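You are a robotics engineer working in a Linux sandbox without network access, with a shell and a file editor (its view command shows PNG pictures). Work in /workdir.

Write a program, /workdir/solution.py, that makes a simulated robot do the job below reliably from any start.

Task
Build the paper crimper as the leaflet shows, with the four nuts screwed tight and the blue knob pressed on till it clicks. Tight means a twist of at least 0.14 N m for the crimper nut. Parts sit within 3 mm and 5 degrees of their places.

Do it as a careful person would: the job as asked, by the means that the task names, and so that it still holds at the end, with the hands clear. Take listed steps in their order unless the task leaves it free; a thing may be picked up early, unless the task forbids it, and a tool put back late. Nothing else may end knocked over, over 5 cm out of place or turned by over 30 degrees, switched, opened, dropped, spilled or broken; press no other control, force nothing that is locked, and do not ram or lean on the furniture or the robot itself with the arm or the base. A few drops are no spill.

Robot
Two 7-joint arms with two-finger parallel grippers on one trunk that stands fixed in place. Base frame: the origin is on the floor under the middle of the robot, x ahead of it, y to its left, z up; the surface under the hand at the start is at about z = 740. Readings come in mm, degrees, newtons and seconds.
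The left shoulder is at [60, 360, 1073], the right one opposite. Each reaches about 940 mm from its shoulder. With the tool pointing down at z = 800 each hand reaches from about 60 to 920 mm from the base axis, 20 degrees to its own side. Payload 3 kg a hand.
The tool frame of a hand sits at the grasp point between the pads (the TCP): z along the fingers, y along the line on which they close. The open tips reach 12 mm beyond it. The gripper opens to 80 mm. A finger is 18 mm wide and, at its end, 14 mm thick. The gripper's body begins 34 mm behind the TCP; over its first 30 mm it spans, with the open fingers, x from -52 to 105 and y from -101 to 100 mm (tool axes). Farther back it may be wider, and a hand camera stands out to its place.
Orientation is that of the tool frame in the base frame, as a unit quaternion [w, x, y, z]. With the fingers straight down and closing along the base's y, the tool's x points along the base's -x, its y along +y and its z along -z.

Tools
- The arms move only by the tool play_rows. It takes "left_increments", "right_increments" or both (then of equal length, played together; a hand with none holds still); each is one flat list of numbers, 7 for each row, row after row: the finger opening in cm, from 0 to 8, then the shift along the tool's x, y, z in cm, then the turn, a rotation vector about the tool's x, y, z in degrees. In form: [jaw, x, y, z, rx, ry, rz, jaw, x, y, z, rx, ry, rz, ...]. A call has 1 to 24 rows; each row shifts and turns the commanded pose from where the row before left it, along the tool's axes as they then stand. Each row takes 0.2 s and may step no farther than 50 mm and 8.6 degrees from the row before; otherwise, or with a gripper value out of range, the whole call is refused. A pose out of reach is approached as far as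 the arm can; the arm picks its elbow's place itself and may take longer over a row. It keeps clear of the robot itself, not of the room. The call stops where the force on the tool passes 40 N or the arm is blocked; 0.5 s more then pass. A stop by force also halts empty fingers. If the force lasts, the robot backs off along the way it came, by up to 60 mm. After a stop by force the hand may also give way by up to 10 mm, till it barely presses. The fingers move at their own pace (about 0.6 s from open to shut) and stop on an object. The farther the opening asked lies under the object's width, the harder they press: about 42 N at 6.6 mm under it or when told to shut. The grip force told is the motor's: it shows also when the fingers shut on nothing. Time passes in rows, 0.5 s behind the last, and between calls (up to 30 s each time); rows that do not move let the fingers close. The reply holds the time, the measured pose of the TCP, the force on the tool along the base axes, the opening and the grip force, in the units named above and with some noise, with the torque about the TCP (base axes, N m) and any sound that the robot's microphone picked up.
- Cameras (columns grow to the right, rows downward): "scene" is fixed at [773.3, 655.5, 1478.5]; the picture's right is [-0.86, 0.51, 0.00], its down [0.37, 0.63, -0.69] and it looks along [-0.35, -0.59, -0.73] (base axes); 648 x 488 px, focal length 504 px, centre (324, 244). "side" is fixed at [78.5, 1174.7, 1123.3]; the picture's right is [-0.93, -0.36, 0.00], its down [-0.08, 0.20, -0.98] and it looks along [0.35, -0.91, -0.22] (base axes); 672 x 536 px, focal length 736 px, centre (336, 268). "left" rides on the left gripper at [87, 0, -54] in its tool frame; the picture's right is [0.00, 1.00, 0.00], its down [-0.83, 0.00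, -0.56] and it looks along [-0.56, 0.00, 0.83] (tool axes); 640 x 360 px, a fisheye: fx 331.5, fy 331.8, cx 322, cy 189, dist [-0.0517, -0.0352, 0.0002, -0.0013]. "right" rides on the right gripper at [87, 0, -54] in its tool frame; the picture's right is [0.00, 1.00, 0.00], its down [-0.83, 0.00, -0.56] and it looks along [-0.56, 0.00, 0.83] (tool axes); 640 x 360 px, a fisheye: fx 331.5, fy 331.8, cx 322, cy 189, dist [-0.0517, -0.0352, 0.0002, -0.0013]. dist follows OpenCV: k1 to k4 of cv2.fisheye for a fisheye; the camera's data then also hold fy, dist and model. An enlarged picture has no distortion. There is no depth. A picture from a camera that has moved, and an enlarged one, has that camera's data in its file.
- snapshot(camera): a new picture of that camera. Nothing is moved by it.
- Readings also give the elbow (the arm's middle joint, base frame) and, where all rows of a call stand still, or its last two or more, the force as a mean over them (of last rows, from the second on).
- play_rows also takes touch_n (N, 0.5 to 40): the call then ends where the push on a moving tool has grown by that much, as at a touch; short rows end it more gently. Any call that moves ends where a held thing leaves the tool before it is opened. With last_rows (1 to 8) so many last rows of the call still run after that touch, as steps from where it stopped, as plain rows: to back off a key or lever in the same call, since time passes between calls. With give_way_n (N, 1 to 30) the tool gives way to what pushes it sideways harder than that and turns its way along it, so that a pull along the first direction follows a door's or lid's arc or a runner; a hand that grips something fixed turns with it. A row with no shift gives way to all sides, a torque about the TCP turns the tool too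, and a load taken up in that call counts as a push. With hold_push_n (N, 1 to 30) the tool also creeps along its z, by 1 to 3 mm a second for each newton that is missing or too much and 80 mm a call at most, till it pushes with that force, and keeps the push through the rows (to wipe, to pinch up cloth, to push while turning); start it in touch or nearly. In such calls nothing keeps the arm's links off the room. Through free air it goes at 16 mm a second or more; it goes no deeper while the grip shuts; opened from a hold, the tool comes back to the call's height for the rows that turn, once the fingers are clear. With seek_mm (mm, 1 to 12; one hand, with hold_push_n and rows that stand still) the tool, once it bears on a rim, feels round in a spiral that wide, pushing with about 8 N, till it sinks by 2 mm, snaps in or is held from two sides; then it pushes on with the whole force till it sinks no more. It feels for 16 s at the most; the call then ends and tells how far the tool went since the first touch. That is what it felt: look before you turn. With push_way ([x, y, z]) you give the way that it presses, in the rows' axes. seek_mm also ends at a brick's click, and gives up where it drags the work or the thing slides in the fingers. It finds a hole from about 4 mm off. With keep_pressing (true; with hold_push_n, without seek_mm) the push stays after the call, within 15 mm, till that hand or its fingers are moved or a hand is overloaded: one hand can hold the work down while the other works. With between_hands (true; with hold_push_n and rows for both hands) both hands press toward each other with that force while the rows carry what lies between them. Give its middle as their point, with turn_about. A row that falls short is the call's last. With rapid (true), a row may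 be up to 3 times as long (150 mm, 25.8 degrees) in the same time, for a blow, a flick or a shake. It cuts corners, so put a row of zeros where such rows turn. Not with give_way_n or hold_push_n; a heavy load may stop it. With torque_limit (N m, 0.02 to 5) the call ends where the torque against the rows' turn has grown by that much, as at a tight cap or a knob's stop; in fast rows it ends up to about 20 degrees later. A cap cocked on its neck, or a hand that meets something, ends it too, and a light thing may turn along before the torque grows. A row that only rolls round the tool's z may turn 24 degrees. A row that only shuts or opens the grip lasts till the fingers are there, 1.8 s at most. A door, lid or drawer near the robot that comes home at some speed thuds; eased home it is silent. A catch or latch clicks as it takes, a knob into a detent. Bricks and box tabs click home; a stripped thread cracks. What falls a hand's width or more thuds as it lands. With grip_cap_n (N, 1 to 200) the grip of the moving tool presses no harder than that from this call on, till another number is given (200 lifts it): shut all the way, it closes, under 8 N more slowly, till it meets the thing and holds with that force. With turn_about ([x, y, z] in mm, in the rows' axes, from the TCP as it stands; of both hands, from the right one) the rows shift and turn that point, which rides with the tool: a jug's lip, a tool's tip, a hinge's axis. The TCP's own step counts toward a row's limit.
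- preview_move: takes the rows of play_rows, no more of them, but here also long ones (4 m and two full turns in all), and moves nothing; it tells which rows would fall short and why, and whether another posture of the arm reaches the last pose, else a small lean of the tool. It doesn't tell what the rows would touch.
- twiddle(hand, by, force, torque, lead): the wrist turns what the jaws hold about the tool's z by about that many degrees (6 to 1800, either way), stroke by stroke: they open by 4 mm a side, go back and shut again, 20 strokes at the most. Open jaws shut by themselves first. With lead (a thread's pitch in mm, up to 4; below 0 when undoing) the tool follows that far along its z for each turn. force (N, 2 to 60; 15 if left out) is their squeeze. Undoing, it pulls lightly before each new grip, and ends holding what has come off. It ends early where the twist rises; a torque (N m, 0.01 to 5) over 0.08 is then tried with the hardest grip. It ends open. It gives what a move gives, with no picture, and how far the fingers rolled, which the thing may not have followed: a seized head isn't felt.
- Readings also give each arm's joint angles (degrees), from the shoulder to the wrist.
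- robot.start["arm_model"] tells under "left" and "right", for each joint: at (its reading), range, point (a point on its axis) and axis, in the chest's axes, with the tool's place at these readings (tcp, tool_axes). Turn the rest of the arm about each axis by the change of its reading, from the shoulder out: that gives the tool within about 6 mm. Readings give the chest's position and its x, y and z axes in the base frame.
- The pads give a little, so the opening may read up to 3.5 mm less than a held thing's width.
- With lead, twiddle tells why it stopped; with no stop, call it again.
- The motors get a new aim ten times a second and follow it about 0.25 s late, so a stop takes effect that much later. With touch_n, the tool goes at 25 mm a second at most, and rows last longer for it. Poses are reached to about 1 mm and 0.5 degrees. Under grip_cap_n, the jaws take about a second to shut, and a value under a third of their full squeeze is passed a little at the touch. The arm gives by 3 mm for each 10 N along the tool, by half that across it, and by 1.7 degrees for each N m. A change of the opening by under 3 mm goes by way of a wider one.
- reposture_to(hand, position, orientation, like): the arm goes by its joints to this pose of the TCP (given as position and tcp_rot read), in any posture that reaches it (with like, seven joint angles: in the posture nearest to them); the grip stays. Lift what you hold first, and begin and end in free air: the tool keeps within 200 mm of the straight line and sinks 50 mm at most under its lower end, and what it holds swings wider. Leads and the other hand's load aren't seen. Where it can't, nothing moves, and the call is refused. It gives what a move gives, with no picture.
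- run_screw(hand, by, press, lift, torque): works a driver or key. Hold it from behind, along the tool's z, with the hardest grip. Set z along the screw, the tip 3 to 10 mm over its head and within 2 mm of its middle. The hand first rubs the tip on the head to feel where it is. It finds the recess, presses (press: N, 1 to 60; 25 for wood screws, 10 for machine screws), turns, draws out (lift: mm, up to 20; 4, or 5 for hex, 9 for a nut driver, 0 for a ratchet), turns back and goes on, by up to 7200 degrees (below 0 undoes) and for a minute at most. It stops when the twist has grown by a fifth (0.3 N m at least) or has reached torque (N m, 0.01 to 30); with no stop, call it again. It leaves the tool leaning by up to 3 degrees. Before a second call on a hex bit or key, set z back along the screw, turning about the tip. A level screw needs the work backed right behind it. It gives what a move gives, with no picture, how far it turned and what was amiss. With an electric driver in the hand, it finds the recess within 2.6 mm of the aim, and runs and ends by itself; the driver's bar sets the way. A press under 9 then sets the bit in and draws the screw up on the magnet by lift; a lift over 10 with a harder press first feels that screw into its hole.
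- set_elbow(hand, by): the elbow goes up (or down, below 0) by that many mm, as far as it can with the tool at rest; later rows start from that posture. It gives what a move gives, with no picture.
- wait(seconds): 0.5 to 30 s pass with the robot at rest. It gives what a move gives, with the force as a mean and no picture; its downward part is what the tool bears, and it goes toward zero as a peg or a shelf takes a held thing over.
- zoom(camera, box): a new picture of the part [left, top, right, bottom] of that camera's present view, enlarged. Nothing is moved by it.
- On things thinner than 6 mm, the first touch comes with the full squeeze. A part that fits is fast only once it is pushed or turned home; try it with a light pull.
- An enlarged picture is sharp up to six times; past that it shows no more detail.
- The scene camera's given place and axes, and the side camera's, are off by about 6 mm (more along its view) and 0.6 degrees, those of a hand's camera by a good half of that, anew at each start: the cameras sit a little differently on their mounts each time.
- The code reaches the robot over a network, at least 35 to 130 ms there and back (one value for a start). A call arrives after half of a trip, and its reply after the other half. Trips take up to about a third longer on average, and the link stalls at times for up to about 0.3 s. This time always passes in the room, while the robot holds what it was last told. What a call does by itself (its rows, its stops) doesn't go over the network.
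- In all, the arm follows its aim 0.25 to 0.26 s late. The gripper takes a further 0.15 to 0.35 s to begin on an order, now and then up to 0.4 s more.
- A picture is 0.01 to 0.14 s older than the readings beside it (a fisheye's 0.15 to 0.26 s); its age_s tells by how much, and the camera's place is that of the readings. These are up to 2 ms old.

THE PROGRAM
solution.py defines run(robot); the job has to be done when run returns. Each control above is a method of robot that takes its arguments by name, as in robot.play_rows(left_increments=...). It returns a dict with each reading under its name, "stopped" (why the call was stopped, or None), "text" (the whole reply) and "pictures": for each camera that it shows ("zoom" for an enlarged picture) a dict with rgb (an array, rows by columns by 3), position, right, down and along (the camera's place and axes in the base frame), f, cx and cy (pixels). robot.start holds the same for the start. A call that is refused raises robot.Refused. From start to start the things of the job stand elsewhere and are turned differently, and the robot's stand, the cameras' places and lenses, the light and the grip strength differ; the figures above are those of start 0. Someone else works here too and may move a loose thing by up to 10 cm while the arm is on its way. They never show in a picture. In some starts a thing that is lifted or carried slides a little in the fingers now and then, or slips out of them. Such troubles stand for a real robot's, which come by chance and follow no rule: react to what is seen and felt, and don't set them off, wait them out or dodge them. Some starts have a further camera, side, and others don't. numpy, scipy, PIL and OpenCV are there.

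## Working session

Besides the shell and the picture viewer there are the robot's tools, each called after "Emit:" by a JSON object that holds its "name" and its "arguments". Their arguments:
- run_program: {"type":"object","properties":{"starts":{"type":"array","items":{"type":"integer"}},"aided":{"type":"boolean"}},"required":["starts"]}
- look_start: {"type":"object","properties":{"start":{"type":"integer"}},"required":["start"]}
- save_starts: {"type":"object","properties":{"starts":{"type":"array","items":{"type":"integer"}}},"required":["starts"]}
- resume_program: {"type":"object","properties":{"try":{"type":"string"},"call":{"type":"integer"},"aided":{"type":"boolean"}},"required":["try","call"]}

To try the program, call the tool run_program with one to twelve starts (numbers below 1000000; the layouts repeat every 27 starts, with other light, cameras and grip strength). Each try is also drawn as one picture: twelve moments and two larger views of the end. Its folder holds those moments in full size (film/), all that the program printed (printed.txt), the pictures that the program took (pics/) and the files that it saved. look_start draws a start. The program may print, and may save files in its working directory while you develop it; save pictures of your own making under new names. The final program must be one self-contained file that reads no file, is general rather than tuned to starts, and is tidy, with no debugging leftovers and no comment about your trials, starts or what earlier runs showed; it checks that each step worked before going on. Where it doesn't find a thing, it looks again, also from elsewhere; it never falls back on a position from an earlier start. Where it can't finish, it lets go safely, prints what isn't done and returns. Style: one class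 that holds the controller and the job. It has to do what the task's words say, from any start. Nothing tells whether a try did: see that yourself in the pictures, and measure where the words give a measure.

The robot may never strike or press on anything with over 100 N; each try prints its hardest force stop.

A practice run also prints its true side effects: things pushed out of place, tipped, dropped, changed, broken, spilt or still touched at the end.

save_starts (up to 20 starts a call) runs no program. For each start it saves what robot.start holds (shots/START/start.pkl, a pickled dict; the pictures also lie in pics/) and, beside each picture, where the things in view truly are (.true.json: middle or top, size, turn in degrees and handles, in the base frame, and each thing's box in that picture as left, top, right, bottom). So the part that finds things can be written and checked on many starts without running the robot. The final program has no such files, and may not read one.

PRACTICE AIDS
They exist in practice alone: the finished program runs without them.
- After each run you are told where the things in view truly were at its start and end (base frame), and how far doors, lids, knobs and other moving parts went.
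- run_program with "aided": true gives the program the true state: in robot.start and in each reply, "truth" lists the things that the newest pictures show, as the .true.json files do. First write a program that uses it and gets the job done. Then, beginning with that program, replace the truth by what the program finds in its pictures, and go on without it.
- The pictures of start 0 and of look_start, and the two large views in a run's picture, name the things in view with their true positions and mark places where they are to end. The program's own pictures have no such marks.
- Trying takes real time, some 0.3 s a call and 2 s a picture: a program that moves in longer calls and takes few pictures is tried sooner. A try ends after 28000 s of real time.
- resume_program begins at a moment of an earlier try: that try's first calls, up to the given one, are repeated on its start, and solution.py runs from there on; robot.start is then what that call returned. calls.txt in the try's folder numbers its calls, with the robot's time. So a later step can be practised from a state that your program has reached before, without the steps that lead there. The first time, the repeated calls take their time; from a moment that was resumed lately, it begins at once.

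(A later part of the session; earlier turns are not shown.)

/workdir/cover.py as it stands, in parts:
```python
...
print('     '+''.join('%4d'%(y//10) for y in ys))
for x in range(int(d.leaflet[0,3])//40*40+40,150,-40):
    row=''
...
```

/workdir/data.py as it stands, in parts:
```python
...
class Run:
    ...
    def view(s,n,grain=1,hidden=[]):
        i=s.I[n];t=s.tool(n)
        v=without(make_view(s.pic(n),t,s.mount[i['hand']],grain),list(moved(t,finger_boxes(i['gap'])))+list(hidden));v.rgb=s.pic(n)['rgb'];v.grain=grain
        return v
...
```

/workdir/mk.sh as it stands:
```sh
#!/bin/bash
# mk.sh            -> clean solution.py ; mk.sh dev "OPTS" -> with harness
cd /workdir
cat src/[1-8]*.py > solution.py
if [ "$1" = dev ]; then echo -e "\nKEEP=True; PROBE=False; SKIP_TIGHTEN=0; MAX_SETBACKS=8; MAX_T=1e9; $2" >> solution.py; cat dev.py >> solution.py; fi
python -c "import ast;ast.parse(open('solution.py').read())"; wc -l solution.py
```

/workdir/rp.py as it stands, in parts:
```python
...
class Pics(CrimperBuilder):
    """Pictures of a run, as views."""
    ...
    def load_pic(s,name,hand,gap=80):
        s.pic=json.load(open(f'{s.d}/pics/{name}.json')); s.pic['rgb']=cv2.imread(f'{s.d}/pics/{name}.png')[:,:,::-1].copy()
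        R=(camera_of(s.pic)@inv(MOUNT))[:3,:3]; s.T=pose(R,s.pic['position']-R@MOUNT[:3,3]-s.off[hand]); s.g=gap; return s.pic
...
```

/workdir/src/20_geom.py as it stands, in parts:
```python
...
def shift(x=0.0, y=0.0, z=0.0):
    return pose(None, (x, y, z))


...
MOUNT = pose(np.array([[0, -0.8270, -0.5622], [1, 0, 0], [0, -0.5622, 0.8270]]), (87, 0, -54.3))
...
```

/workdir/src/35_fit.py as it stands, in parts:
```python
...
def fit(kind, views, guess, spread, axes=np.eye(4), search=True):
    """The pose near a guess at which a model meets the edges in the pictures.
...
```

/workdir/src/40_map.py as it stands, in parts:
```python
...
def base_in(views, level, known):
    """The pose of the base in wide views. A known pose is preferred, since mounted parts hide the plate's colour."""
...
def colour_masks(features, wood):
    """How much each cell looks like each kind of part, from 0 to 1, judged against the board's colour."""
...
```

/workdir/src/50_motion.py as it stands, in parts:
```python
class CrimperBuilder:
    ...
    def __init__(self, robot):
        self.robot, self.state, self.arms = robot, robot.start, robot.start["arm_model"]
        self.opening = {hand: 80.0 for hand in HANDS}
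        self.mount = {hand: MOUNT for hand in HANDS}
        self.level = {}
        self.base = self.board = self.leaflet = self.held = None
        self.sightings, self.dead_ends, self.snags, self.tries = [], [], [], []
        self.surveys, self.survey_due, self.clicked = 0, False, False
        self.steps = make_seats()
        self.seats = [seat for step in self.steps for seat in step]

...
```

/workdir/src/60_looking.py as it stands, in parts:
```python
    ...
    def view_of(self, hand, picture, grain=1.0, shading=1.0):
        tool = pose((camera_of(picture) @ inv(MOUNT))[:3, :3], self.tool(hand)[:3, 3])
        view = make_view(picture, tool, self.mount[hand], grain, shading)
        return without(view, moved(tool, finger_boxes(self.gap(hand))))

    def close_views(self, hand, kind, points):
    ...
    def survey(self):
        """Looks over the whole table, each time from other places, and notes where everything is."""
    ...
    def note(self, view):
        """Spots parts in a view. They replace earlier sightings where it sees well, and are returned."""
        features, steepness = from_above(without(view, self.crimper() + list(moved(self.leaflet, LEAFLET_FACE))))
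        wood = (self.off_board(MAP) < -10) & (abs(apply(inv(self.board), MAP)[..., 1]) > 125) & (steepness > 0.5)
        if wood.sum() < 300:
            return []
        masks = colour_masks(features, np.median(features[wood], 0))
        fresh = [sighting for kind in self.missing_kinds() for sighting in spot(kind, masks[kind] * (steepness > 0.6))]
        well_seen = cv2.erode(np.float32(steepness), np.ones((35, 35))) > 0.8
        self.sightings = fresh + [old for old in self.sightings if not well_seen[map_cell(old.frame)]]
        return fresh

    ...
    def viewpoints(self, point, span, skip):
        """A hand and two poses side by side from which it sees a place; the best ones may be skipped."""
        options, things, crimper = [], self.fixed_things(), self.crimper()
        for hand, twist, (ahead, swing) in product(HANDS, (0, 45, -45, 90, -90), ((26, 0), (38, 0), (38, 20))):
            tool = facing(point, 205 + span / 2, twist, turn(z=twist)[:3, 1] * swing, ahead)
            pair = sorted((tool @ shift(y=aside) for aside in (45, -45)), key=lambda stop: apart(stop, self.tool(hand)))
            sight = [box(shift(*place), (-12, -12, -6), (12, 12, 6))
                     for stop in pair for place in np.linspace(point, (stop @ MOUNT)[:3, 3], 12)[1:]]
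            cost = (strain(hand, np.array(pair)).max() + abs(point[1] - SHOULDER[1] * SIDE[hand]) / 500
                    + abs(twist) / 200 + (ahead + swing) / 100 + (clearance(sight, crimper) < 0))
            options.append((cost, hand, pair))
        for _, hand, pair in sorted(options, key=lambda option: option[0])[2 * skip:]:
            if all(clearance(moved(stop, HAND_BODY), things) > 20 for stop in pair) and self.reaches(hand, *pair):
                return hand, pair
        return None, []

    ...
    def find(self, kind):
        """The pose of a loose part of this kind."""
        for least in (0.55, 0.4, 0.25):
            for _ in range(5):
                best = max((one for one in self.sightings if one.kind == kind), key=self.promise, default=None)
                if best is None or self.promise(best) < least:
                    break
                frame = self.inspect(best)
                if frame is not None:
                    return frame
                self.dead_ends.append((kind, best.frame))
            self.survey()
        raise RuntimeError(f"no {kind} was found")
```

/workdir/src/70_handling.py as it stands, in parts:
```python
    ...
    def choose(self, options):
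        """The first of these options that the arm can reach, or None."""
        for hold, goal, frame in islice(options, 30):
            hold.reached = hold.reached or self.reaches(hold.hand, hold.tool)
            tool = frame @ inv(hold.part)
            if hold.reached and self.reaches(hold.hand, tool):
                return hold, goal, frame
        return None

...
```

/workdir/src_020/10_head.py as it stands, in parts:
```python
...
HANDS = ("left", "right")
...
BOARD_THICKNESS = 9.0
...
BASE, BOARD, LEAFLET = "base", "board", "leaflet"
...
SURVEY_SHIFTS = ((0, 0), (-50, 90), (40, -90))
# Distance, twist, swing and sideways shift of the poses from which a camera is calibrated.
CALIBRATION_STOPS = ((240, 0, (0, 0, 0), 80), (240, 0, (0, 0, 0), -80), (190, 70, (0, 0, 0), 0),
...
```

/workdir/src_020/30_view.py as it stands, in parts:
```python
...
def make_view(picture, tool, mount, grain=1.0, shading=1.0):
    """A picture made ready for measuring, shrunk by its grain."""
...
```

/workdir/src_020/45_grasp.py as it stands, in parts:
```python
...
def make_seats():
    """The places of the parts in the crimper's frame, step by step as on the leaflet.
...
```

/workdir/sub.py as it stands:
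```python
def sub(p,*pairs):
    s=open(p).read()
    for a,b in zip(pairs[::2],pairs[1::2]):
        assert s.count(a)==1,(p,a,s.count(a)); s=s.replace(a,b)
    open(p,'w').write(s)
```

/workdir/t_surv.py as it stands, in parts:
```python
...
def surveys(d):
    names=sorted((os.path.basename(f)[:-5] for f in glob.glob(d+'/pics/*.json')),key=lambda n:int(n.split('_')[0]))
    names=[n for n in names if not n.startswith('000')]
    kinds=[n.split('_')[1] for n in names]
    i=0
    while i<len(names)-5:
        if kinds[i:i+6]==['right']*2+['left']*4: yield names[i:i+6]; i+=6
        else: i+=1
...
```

```bash
cd /workdir && python - <<'EOF'
from sub import sub
sub('src/60_looking.py',"product(HANDS, (0, 45, -45, 90, -90), ((26, 0), (38, 0), (38, 20))):","product(HANDS, (0, 45, -45, 90, -90), VIEW_ANGLES):")
sub('src/10_head.py',"# Distance, twist, swing and sideways shift","# How far ahead of the tool's axis a part is looked at, and how far the wrist is swung out for that.\nVIEW_ANGLES = ((26, 0), (38, 0), (38, 20), (38, 36), (38, 50))\n# Distance, twist, swing and sideways shift")
sub('src/70_handling.py',"islice(options, 30)","islice(options, 100)")
EOF
sed -i 's/for x in range(int(d.leaflet\[0,3\])\/\/40\*40+40,150,-40):/for x in range(int(sys.argv[3]),150,-40):/' cover.py
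export OPENBLAS_NUM_THREADS=1; (timeout 550 python cover.py 14 view 360 > /tmp/c1.txt;  timeout 400 python cover.py 23 view 880 >> /tmp/c1.txt ) & timeout 550 python cover.py 14 pick 320 > /tmp/c2.txt; wait; cat /tmp/c1.txt /tmp/c2.txt
```

```text
       56  52  48  44  40  36  32  28  24  20  16  12   8   4   0  -4  -8 -12 -16 -20 -24 -28 -32 -36 -40 -44 -48 -52 -56
 360   ll  ll  ll  ll  ll  ll  ll  ll  ll  ll  ll  ll  ll  ll  ll  rr  rr  rr  rr  rr  rr  rr  rr  rr  rr  rr  rr  rr  rr
 320   ll  ll  ll  ll  ll  ll  ll  ll  ll  ll  ll  ll  ll  ll  ll  rr  rr  rr  rr  rr  rr  rr  rr  rr  rr  rr  rr  rr  rr
 280   ll  ll  ll  ll  ll  ll  ll  ll  ll  ll  ll  ll  ll  ll  ll  rr  rr  rr  rr  rr  rr  rr  rr  rr  rr  rr  rr  rr  rr
 240   ll  ll  ll  ll  ll  ll  ll  ll  ll  ll  ll  ll  ll  rr  lr  ll  rr  rr  rr  rr  rr  rr  rr  rr  rr  rr  rr  rr  rr
 200   ll  ll  ll  ll  ll  ll  ll  ll  ll  ll  ll  ll  ll  rr  ll  ll  rr  rr  rr  rr  rr  rr  rr  rr  rr  rr  ..  ..  ..
 160   ll  ll  ll  ll  ll  ll  ll  ll  ll  ll  ll  ll  rr  rr  ll  ll  ll  rr  rr  rr  rr  rr  rr  rr  rr  rr  ..  ..  ..
       56  52  48  44  40  36  32  28  24  20  16  12   8   4   0  -4  -8 -12 -16 -20 -24 -28 -32 -36 -40 -44 -48 -52 -56
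 880   ..  ll  ll  ll  ll  ll  ll  ..  ..  ..  ..  ..  ..  ..  ..  ..  ..  ..  ..  ..  ..  ..  ..  ..  ..  ..  rr  rr  ..
 840   ll  ll  ll  ll  ll  ll  ll  ll  ll  ll  ll  ..  ..  ..  ..  ..  ..  ..  ..  ..  ..  ..  rr  rr  rr  rr  rr  rr  rr
 800   ll  ll  ll  ll  ll  ll  ll  ll  ll  ll  ll  ll  ll  ll  .l  rr  rr  rr  rr  rr  rr  rr  rr  rr  rr  rr  rr  rr  rr
 760   ll  ll  ll  ll  ll  ll  ll  ll  ll  ll  ll  ll  ll  ll  ll  rr  rr  rr  rr  rr  rr  rr  rr  rr  rr  rr  rr  rr  rr
 720   ll  ll  ll  ll  ll  ll  ll  ll  ll  ll  ll  ll  ll  ll  ll  rr  rr  rr  rr  rr  rr  rr  rr  rr  rr  rr  rr  rr  rr
 680   ll  ll  ll  ll  ll  ll  ll  ll  ll  ll  ll  ll  ll  ll  ll  rr  rr  rr  rr  rr  rr  rr  rr  rr  rr  rr  rr  rr  rr
 640   ll  ll  ll  ll  ll  ll  ll  ll  ll  ll  ll  ll  ll  ll  ll  rr  rr  rr  rr  rr  rr  rr  rr  rr  rr  rr  rr  rr  rr
 600   ll  ll  ll  ll  ll  ll  ll  ll  ll  ll  ll  ll  ll  ll  lr  rr  rr  rr  rr  rr  rr  rr  rr  rr  rr  rr  rr  rr  rr
 560   ll  ll  ll  ll  ll  ll  ll  ll  ll  ll  ll  ll  ll  ll  ll  rr  rr  rr  rr  rr  rr  rr  rr  rr  rr  rr  rr  rr  rr
 520   ll  ll  ll  ll  ll  ll  ll  ll  ll  ll  ll  ll  ll  ll  ll  rr  rr  rr  rr  rr  rr  rr  rr  rr  rr  rr  rr  rr  rr
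 480   ll  ll  ll  ll  ll  ll  ll  ll  ll  ll  ll  ll  ll  ll  ll  rr  rr  rr  rr  rr  rr  rr  rr  rr  rr  rr  rr  rr  rr
 440   ll  ll  ll  ll  ll  ll  ll  ll  ll  ll  ll  ll  ll  ll  ll  rr  rr  rr  rr  rr  rr  rr  rr  rr  rr  rr  rr  rr  rr
 400   ll  ll  ll  ll  ll  ll  ll  ll  ll  ll  ll  ll  ll  ll  ll  rr  rr  rr  rr  rr  rr  rr  rr  rr  rr  rr  rr  rr  rr
 360   ll  ll  ll  ll  ll  ll  ll  ll  ll  ll  ll  ll  ll  ll  ll  rr  rr  rr  rr  rr  rr  rr  rr  rr  rr  rr  rr  rr  rr
 320   ll  ll  ll  ll  ll  ll  ll  ll  ll  ll  ll  ll  ll  ll  ll  rr  rr  rr  rr  rr  rr  rr  rr  rr  rr  rr  rr  rr  rr
 280   ll  ll  ll  ll  ll  ll  ll  ll  ll  ll  ll  ll  ll  ll  ll  rr  rr  rr  rr  rr  rr  rr  rr  rr  rr  rr  rr  rr  rr
 240   ll  ll  ll  ll  ll  ll  ll  ll  ll  ll  ll  ll  ll  rr  lr  ll  rr  rr  rr  rr  rr  rr  rr  rr  rr  rr  rr  rr  rr
 200   ll  ll  ll  ll  ll  ll  ll  ll  ll  ll  ll  ll  ll  rr  ll  ll  rr  rr  rr  rr  rr  rr  rr  rr  rr  rr  rr  rr  rr
 160   ll  ll  ll  ll  ll  ll  ll  ll  ll  ll  ll  ll  rr  rr  ll  ll  ll  rr  rr  rr  rr  rr  rr  rr  rr  rr  rr  rr  rr
       56  52  48  44  40  36  32  28  24  20  16  12   8   4   0  -4  -8 -12 -16 -20 -24 -28 -32 -36 -40 -44 -48 -52 -56
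 320   ll  ll  ll  ll  Ll  ll  Ll  rr  rr  rr  rr  rr  rr  rl  ll  ll  ll  ll  ll  ##  ll  ll  ##  r#  .r  rr  rr  rr  rr
 280   ll  ll  ll  ll  ll  ll  .l  rr  rr  rr  rr  rr  rr  rr  ll  ll  ll  ll  ll  ll  ll  ll  .r  .r  rr  rr  rr  rr  rr
 240   ll  ll  ll  Ll  Ll  Ll  Ll  rr  rr  rr  rr  rr  rr  rr  ll  ll  ll  ll  ll  ll  ll  ll  Rr  R.  Rr  Rr  rr  rr  rr
```

```bash
cd /workdir && python - <<'EOF'
from sub import sub
sub('src/60_looking.py',
"""        view = make_view(picture, tool, self.mount[hand], grain, shading)
""","""        view = make_view(picture, tool, self.mount[hand], grain, shading)
        view.hand = hand
""",
"""        if wood.sum() < 300:
            return []
        masks = colour_masks(features, np.median(features[wood], 0))
""","""        if wood.sum() > 300:
            self.board_colour[view.hand] = np.median(features[wood], 0)
        if view.hand not in self.board_colour:
            return []
        masks = colour_masks(features, self.board_colour[view.hand])
""",
"""            self.survey()
        raise RuntimeError(f"no {kind} was found")""","""            self.survey()
        self.dead_ends = []
        raise RuntimeError(f"no {kind} was found")""")
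sub('src/50_motion.py',"        self.level = {}\n","        self.level, self.board_colour = {}, {}\n")
EOF
cat > t_note.py <<'EOF'
from rp import *
from t_surv import surveys
# Sightings from each first survey, with the remembered board colour.
for d in sorted(glob.glob('runs/020_*')):
    P=Pics(d); P.mount={h:MOUNT for h in HANDS}; P.board_colour={}; P.steps=make_seats(); P.seats=[s for st in P.steps for s in st]; P.dead_ends=[]
    names=next(surveys(d)); views=[P.view_of(n.split('_')[1],P.load_pic(n,n.split('_')[1])) for n in names]
    P.base=base_in(views,749,None); P.board=fit(BOARD, views, P.base, (12, 12, 0.1, 0.01, 0.01, 2)).frame
    P.leaflet=fit(LEAFLET, views, P.board @ shift(165, 0, -BOARD_THICKNESS), (1, 40, 0.1, 0.01, 0.3, 1.5)).frame
    P.sightings=[]; out=[]
    for v in views:
        old=P.board_colour.get(v.hand); P.note(v); out.append('same' if P.board_colour.get(v.hand) is old else np.array2string(P.board_colour[v.hand],precision=2))
    print(d[9:],len(P.sightings),*out)
EOF
python t_note.py
```

```text
start44 164 [4.88 0.16 0.44] [4.92 0.16 0.44] [4.82 0.13 0.42] [4.86 0.13 0.41] [4.78 0.13 0.4 ] [4.88 0.13 0.42]
start58 142 [5.03 0.2  0.49] [5.08 0.21 0.5 ] [4.94 0.18 0.49] [4.8  0.19 0.49] [4.92 0.18 0.48] [5.06 0.17 0.48]
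start63 115 [5.19 0.16 0.38] [5.19 0.17 0.39] [4.95 0.2  0.44] [4.91 0.21 0.45] [5.17 0.18 0.41] [5.14 0.18 0.4 ]
start65 135 [5.03 0.19 0.46] [5.01 0.2  0.47] [4.92 0.25 0.51] [4.79 0.26 0.51] [4.83 0.25 0.5 ] [5.   0.25 0.51]
start68 134 [5.29 0.14 0.38] [5.16 0.15 0.39] [5.18 0.19 0.45] [5.03 0.19 0.46] [5.08 0.19 0.45] [5.11 0.19 0.45]
start70 138 [5.17 0.19 0.44] [5.12 0.19 0.47] [5.19 0.17 0.42] [5.24 0.17 0.43] [5.19 0.17 0.42] [5.21 0.17 0.42]
start73 130 [5.26 0.2  0.46] [5.18 0.2  0.46] [4.78 0.23 0.5 ] [4.89 0.22 0.5 ] [4.84 0.21 0.48] [4.88 0.21 0.47]
start74 141 [4.97 0.21 0.48] [4.86 0.22 0.49] [4.84 0.24 0.5 ] [4.75 0.25 0.5 ] [4.79 0.23 0.49] [4.9  0.23 0.5 ]
start76 148 [5.06 0.2  0.46] [4.98 0.2  0.47] [4.67 0.2  0.49] [4.66 0.2  0.49] [4.86 0.19 0.48] [4.91 0.19 0.47]
start77 140 [4.98 0.19 0.48] [4.99 0.19 0.48] [4.8  0.09 0.37] [4.82 0.09 0.37] [4.96 0.07 0.36] [5.05 0.07 0.36]
start79 148 [5.06 0.17 0.42] [5.04 0.18 0.42] [4.79 0.22 0.48] [4.81 0.21 0.49] [5.   0.2  0.47] [5.   0.2  0.47]
start80 137 [5.06 0.18 0.43] [4.91 0.19 0.44] [4.79 0.22 0.45] [4.69 0.22 0.46] [4.89 0.2  0.44] [4.9  0.2  0.44]
```

```bash
cd /workdir && ./mk.sh && cp -r src src_021 && for s in 44 63 70 76 77 79 80; do grep -B6 -A14 "SETBACK.*\(held thing\|not held\)" runs/020_start$s/log.txt | grep -e "choose l" -e "choose r" -e "stopped: .*held" -e " inspect" -e "picked" | sed 's/  */ /g; s/stopped: stopped in//; s/the held thing left the tool; the comma[a-z]*//' | cut -c1-130 | sed "s/^/$s /"; done
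```

```text
1487 solution.py
44 [ 665 1016.2] choose left w 22 cost 0.01 pick [572.7 260.1 763.5 -85.5 -0.5 -1. 0. ] place [ 573.2 -90.5 851.2 -119.1 -0. -0. 0. ]
44 [ 676 1038.2] picked gap 21.2
44 [ 677 1040.6]  row 9 (left hand):  at [605.7 28. 879.8] F [-0.6 -1.9 -1.2]
44 [ 689 1051.0] inspect nut [715. 193.] sc 1.00 -> [716.7 192. 756.1] head 1.4 lean 0.3 | err [-0.3 0. 0.1] tyaw 154.0 ttilt 0
44 [ 691 1051.0] choose left w 22 cost 0.12 pick [716.7 192. 763.6 -58.6 0. -0.3 0. ] place [573.2 -90.5 851.2 -59.1 -0. 0. 0. ] seat
44 [ 701 1072.2] picked gap 20.5
63 [ 491 526.9] choose right w 22 cost 0.01 pick [346.2 140.9 764. 103.6 0.2 -0.7 0. ] place [ 522.8 -118. 851.5 90. -0. -0. 0. ] sea
63 [ 504 543.8] picked gap 20.3
63 [ 505 546.5]  row 9 (right hand):  at [ 519.6 -110.5 884.7] F [ 0.3 -0.8 0. ]
63 [ 521 561.8] inspect nut [395. 113.] sc 1.00 -> [392.9 114.1 757.2] head -25.2 lean 0.5 | err [-0.1 0.1 1.2] tyaw -144.0 ttilt 0
63 [ 526 572.9] choose right w 22 cost 0.01 pick [392.9 114.1 764.7 64.8 -0.2 -0.5 0. ] place [ 522.8 -118. 851.5 60. 0. -0. 0. ] sea
63 [ 538 589.5] picked gap 19.7
70 [ 401 415.9] choose left w 16 cost 0.05 pick [455. 292. 765.7 -57.3 0.4 0.3 -0. ] place [448.2 32.1 830.7 -0.1 -0. -0. 0. ] seat 0
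70 [ 411 429.5] picked gap 15.8
70 [ 412 432.3]  row 10 (left hand):  at [457.3 62.4 903. ] F [-0.9 -2.7 -0.8]
70 [ 422 439.2] inspect bearing cap [423. 397.] sc 0.93 -> [428.4 399.4 748. ] head 135.8 lean 1.2 | err [-0.6 0.4 0. ] tyaw 46.0 tti
70 [ 424 439.2] choose left w 16 cost 0.17 pick [428.3 399.3 757. -44.2 0.8 -0.9 0. ] place [448.2 32.1 830.7 -0.1 0. 0. -0. ] seat 0
70 [ 435 453.4] picked gap 15.7
76 [ 653 1037.1] inspect nut [355. -19.] sc 0.98 -> [357. -16.7 756.6] head -15.8 lean 0.6 | err [-0. -0.7 0.6] tyaw 138.0 ttilt 0
76 [ 655 1037.1] choose right w 22 cost 0.01 pick [356.9 -16.7 764.1 59.2 -0.2 -0.6 0. ] place [ 523. -191.7 851.3 45.8 0. -0. 0. ] s
76 [ 666 1057.2]  row 1 (right hand):  at [358. -16.6 798.6] F [-1.3 -0.6 1. ]
76 [ 677 1065.2] inspect nut [355. -19.] sc 0.98 -> [357. -16.6 757. ] head -23.8 lean 0.7 | err [ 0. -0.6 1. ] tyaw 126.0 ttilt 0
76 [ 679 1065.2] choose right w 22 cost 0.01 pick [357. -16.6 764.5 111.2 -0.3 -0.7 0. ] place [ 523. -191.7 851.3 75.8 -0. -0. 0. ] 
76 [ 690 1087.3] picked gap 20.3
77 [ 116 115.1] choose left w 70 cost 0.42 pick [569.2 13.2 774.1 -64.8 0.1 0.4 -0. ] place [598. -67.9 787.9 -89.9 -0. -0. 0. ] seat
77 [ 129 131.6] picked gap 69.3
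77 [ 130 134.2]  row 6 (left hand):  at [596.9 -68.2 900.7] F [ 0.9 -0.4 -0.4]
77 [ 144 147.9] inspect lower bearing [ 507. -207.] sc 0.89 -> [ 506.1 -206.8 760.7] head 68.0 lean 0.2 | err [ 0.1 0.2 -0.3] tyaw 15
77 [ 146 147.9] choose right w 16 cost 0.01 pick [ 506.2 -206.8 773.7 68. -0. 0.2 0. ] place [ 598.2 -191.9 787.9 0.1 0. -0. 0. ] sea
77 [ 158 164.4] picked gap 15.4
77 [ 419 428.4] choose left w 16 cost 0.11 pick [ 717.8 212.2 766.3 -102.6 -0.1 -0.5 0. ] place [598.2 -67.7 830.9 0.1 0. -0. 0. ] se
77 [ 432 446.2] picked gap 15.5
77 [ 433 449.2]  row 10 (left hand):  at [664.8 48.1 899. ] F [-0.5 -0.1 1.2]
77 [ 447 461.7] inspect bearing cap [ 695. -127.] sc 0.97 -> [ 694.7 -128.6 757.6] head 150.7 lean 1.8 | err [-0.3 0.4 0.6] tyaw 61.0
77 [ 449 461.7] choose right w 16 cost 0.35 pick [ 696.7 -130. 766.6 -29.1 8.9 12.3 -0. ] place [ 600.7 -191.7 830.9 0.1 -0. 15. 0. ]
77 [ 460 475.3] picked gap 15.7
79 [ 119 133.9] choose left w 16 cost 0.18 pick [ 738.9 204.4 773.9 -120.3 -0. 0. 0. ] place [598.1 -67.7 787.9 0.1 -0. -0. 0. ] seat
79 [ 132 155.3] picked gap 15.3
79 [ 134 160.8]  row 9 (left hand):  at [599.3 -67.6 899.9] F [0.1 0.3 0.1]
79 [ 145 169.8] inspect lower bearing [423. 173.] sc 0.73 -> [420.9 177. 752.3] head 103.3 lean 0.4 | err [-0.1 0. 0.3] tyaw -167.0 t
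79 [ 149 175.0] choose right w 16 cost 0.06 pick [421. 177.1 765.3 103.3 -0.1 0.4 0. ] place [ 598.3 -191.7 787.9 0.1 0. -0. 0. ] sea
79 [ 163 194.0]  row 1 (right hand):  at [422.9 178.4 813.7] F [0.3 0.3 1.4]
79 [ 179 212.9] inspect lower bearing [419. 173.] sc 0.75 -> [421.6 176.5 752.3] head 103.0 lean 0.7 | err [-0.4 0.5 0.3] tyaw -167.0
79 [ 181 212.9] choose left w 16 cost 0.04 pick [421.7 176.5 765.3 -77. -0.2 0.6 0. ] place [598.1 -67.7 787.9 0.1 -0. 0. 0. ] seat 0
79 [ 192 229.2] picked gap 15.4
79 [ 267 319.2] choose right w 70 cost 0.84 pick [642.4 -7.4 773.5 62.3 -13.4 7.1 0. ] place [ 597.8 -188.2 788. 90.1 -15. -0. 0. ] s
79 [ 279 336.3] picked gap 69.3
79 [ 280 338.5]  row 7 (right hand):  at [ 618. -151. 902.5] F [-0.5 -1.9 0.9]
79 [ 319 393.9] inspect lower bearing [643. -11.] sc 0.91 -> [640.2 -10.9 761. ] head 152.6 lean 0.1 | err [ 0.2 0.1 -0. ] tyaw -118.
79 [ 323 401.9] choose left w 70 cost 0.66 pick [ 641.9 -7.9 773.9 -117.4 -13.3 7. 0. ] place [ 598. -188.2 788. -90. -15. 0. 0. ] se
79 [ 968 1596.9] choose left w 22 cost 0.01 pick [603.2 307.5 755.1 -20.6 -0.2 -0.6 0. ] place [622. -67.8 851.6 179.9 0. 0. -0. ] se
79 [ 980 1616.0] picked gap 21.0
79 [ 981 1618.3]  row 8 (left hand):  at [631.6 236.3 875.5] F [ 0.7 -0.5 -0.2]
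79 [1018 1662.3] inspect nut [599. 305.] sc 0.98 -> [605.1 304.8 747.4] head -12.0 lean 0.7 | err [ 0.1 -0.2 0.4] tyaw -171.0 ttilt 0
79 [1020 1662.3] choose left w 22 cost 0.01 pick [605. 304.8 754.9 -57. -0.2 -0.7 0. ] place [ 622. -68.1 851.5 -165.2 -0. 0. 0. ] se
79 [1031 1681.8] picked gap 19.7
80 [ 298 333.3] choose right w 16 cost 0.22 pick [363. 278.2 767.8 179.8 0.2 -0.3 0. ] place [498.3 -67.5 814.6 -0. -0. -0. 0. ] seat
80 [ 312 355.7] picked gap 15.5
80 [ 313 358.9]  row 10 (right hand): the held thing left the tool; the comm at [436.9 171.3 901.4] F [ 0.4 -0.1 -0.8]
80 [ 351 404.1] inspect middle bearing [407. 221.] sc 1.00 -> [406.1 220.3 762.2] head 145.8 lean 0.3 | err [-0.9 0.3 0.2] tyaw -124.
80 [ 355 408.9] choose right w 16 cost 0.11 pick [406.1 220.3 776.7 145.8 0.3 -0. 0. ] place [497.7 -67.9 814.7 -0. -0. -0. 0. ] seat
```

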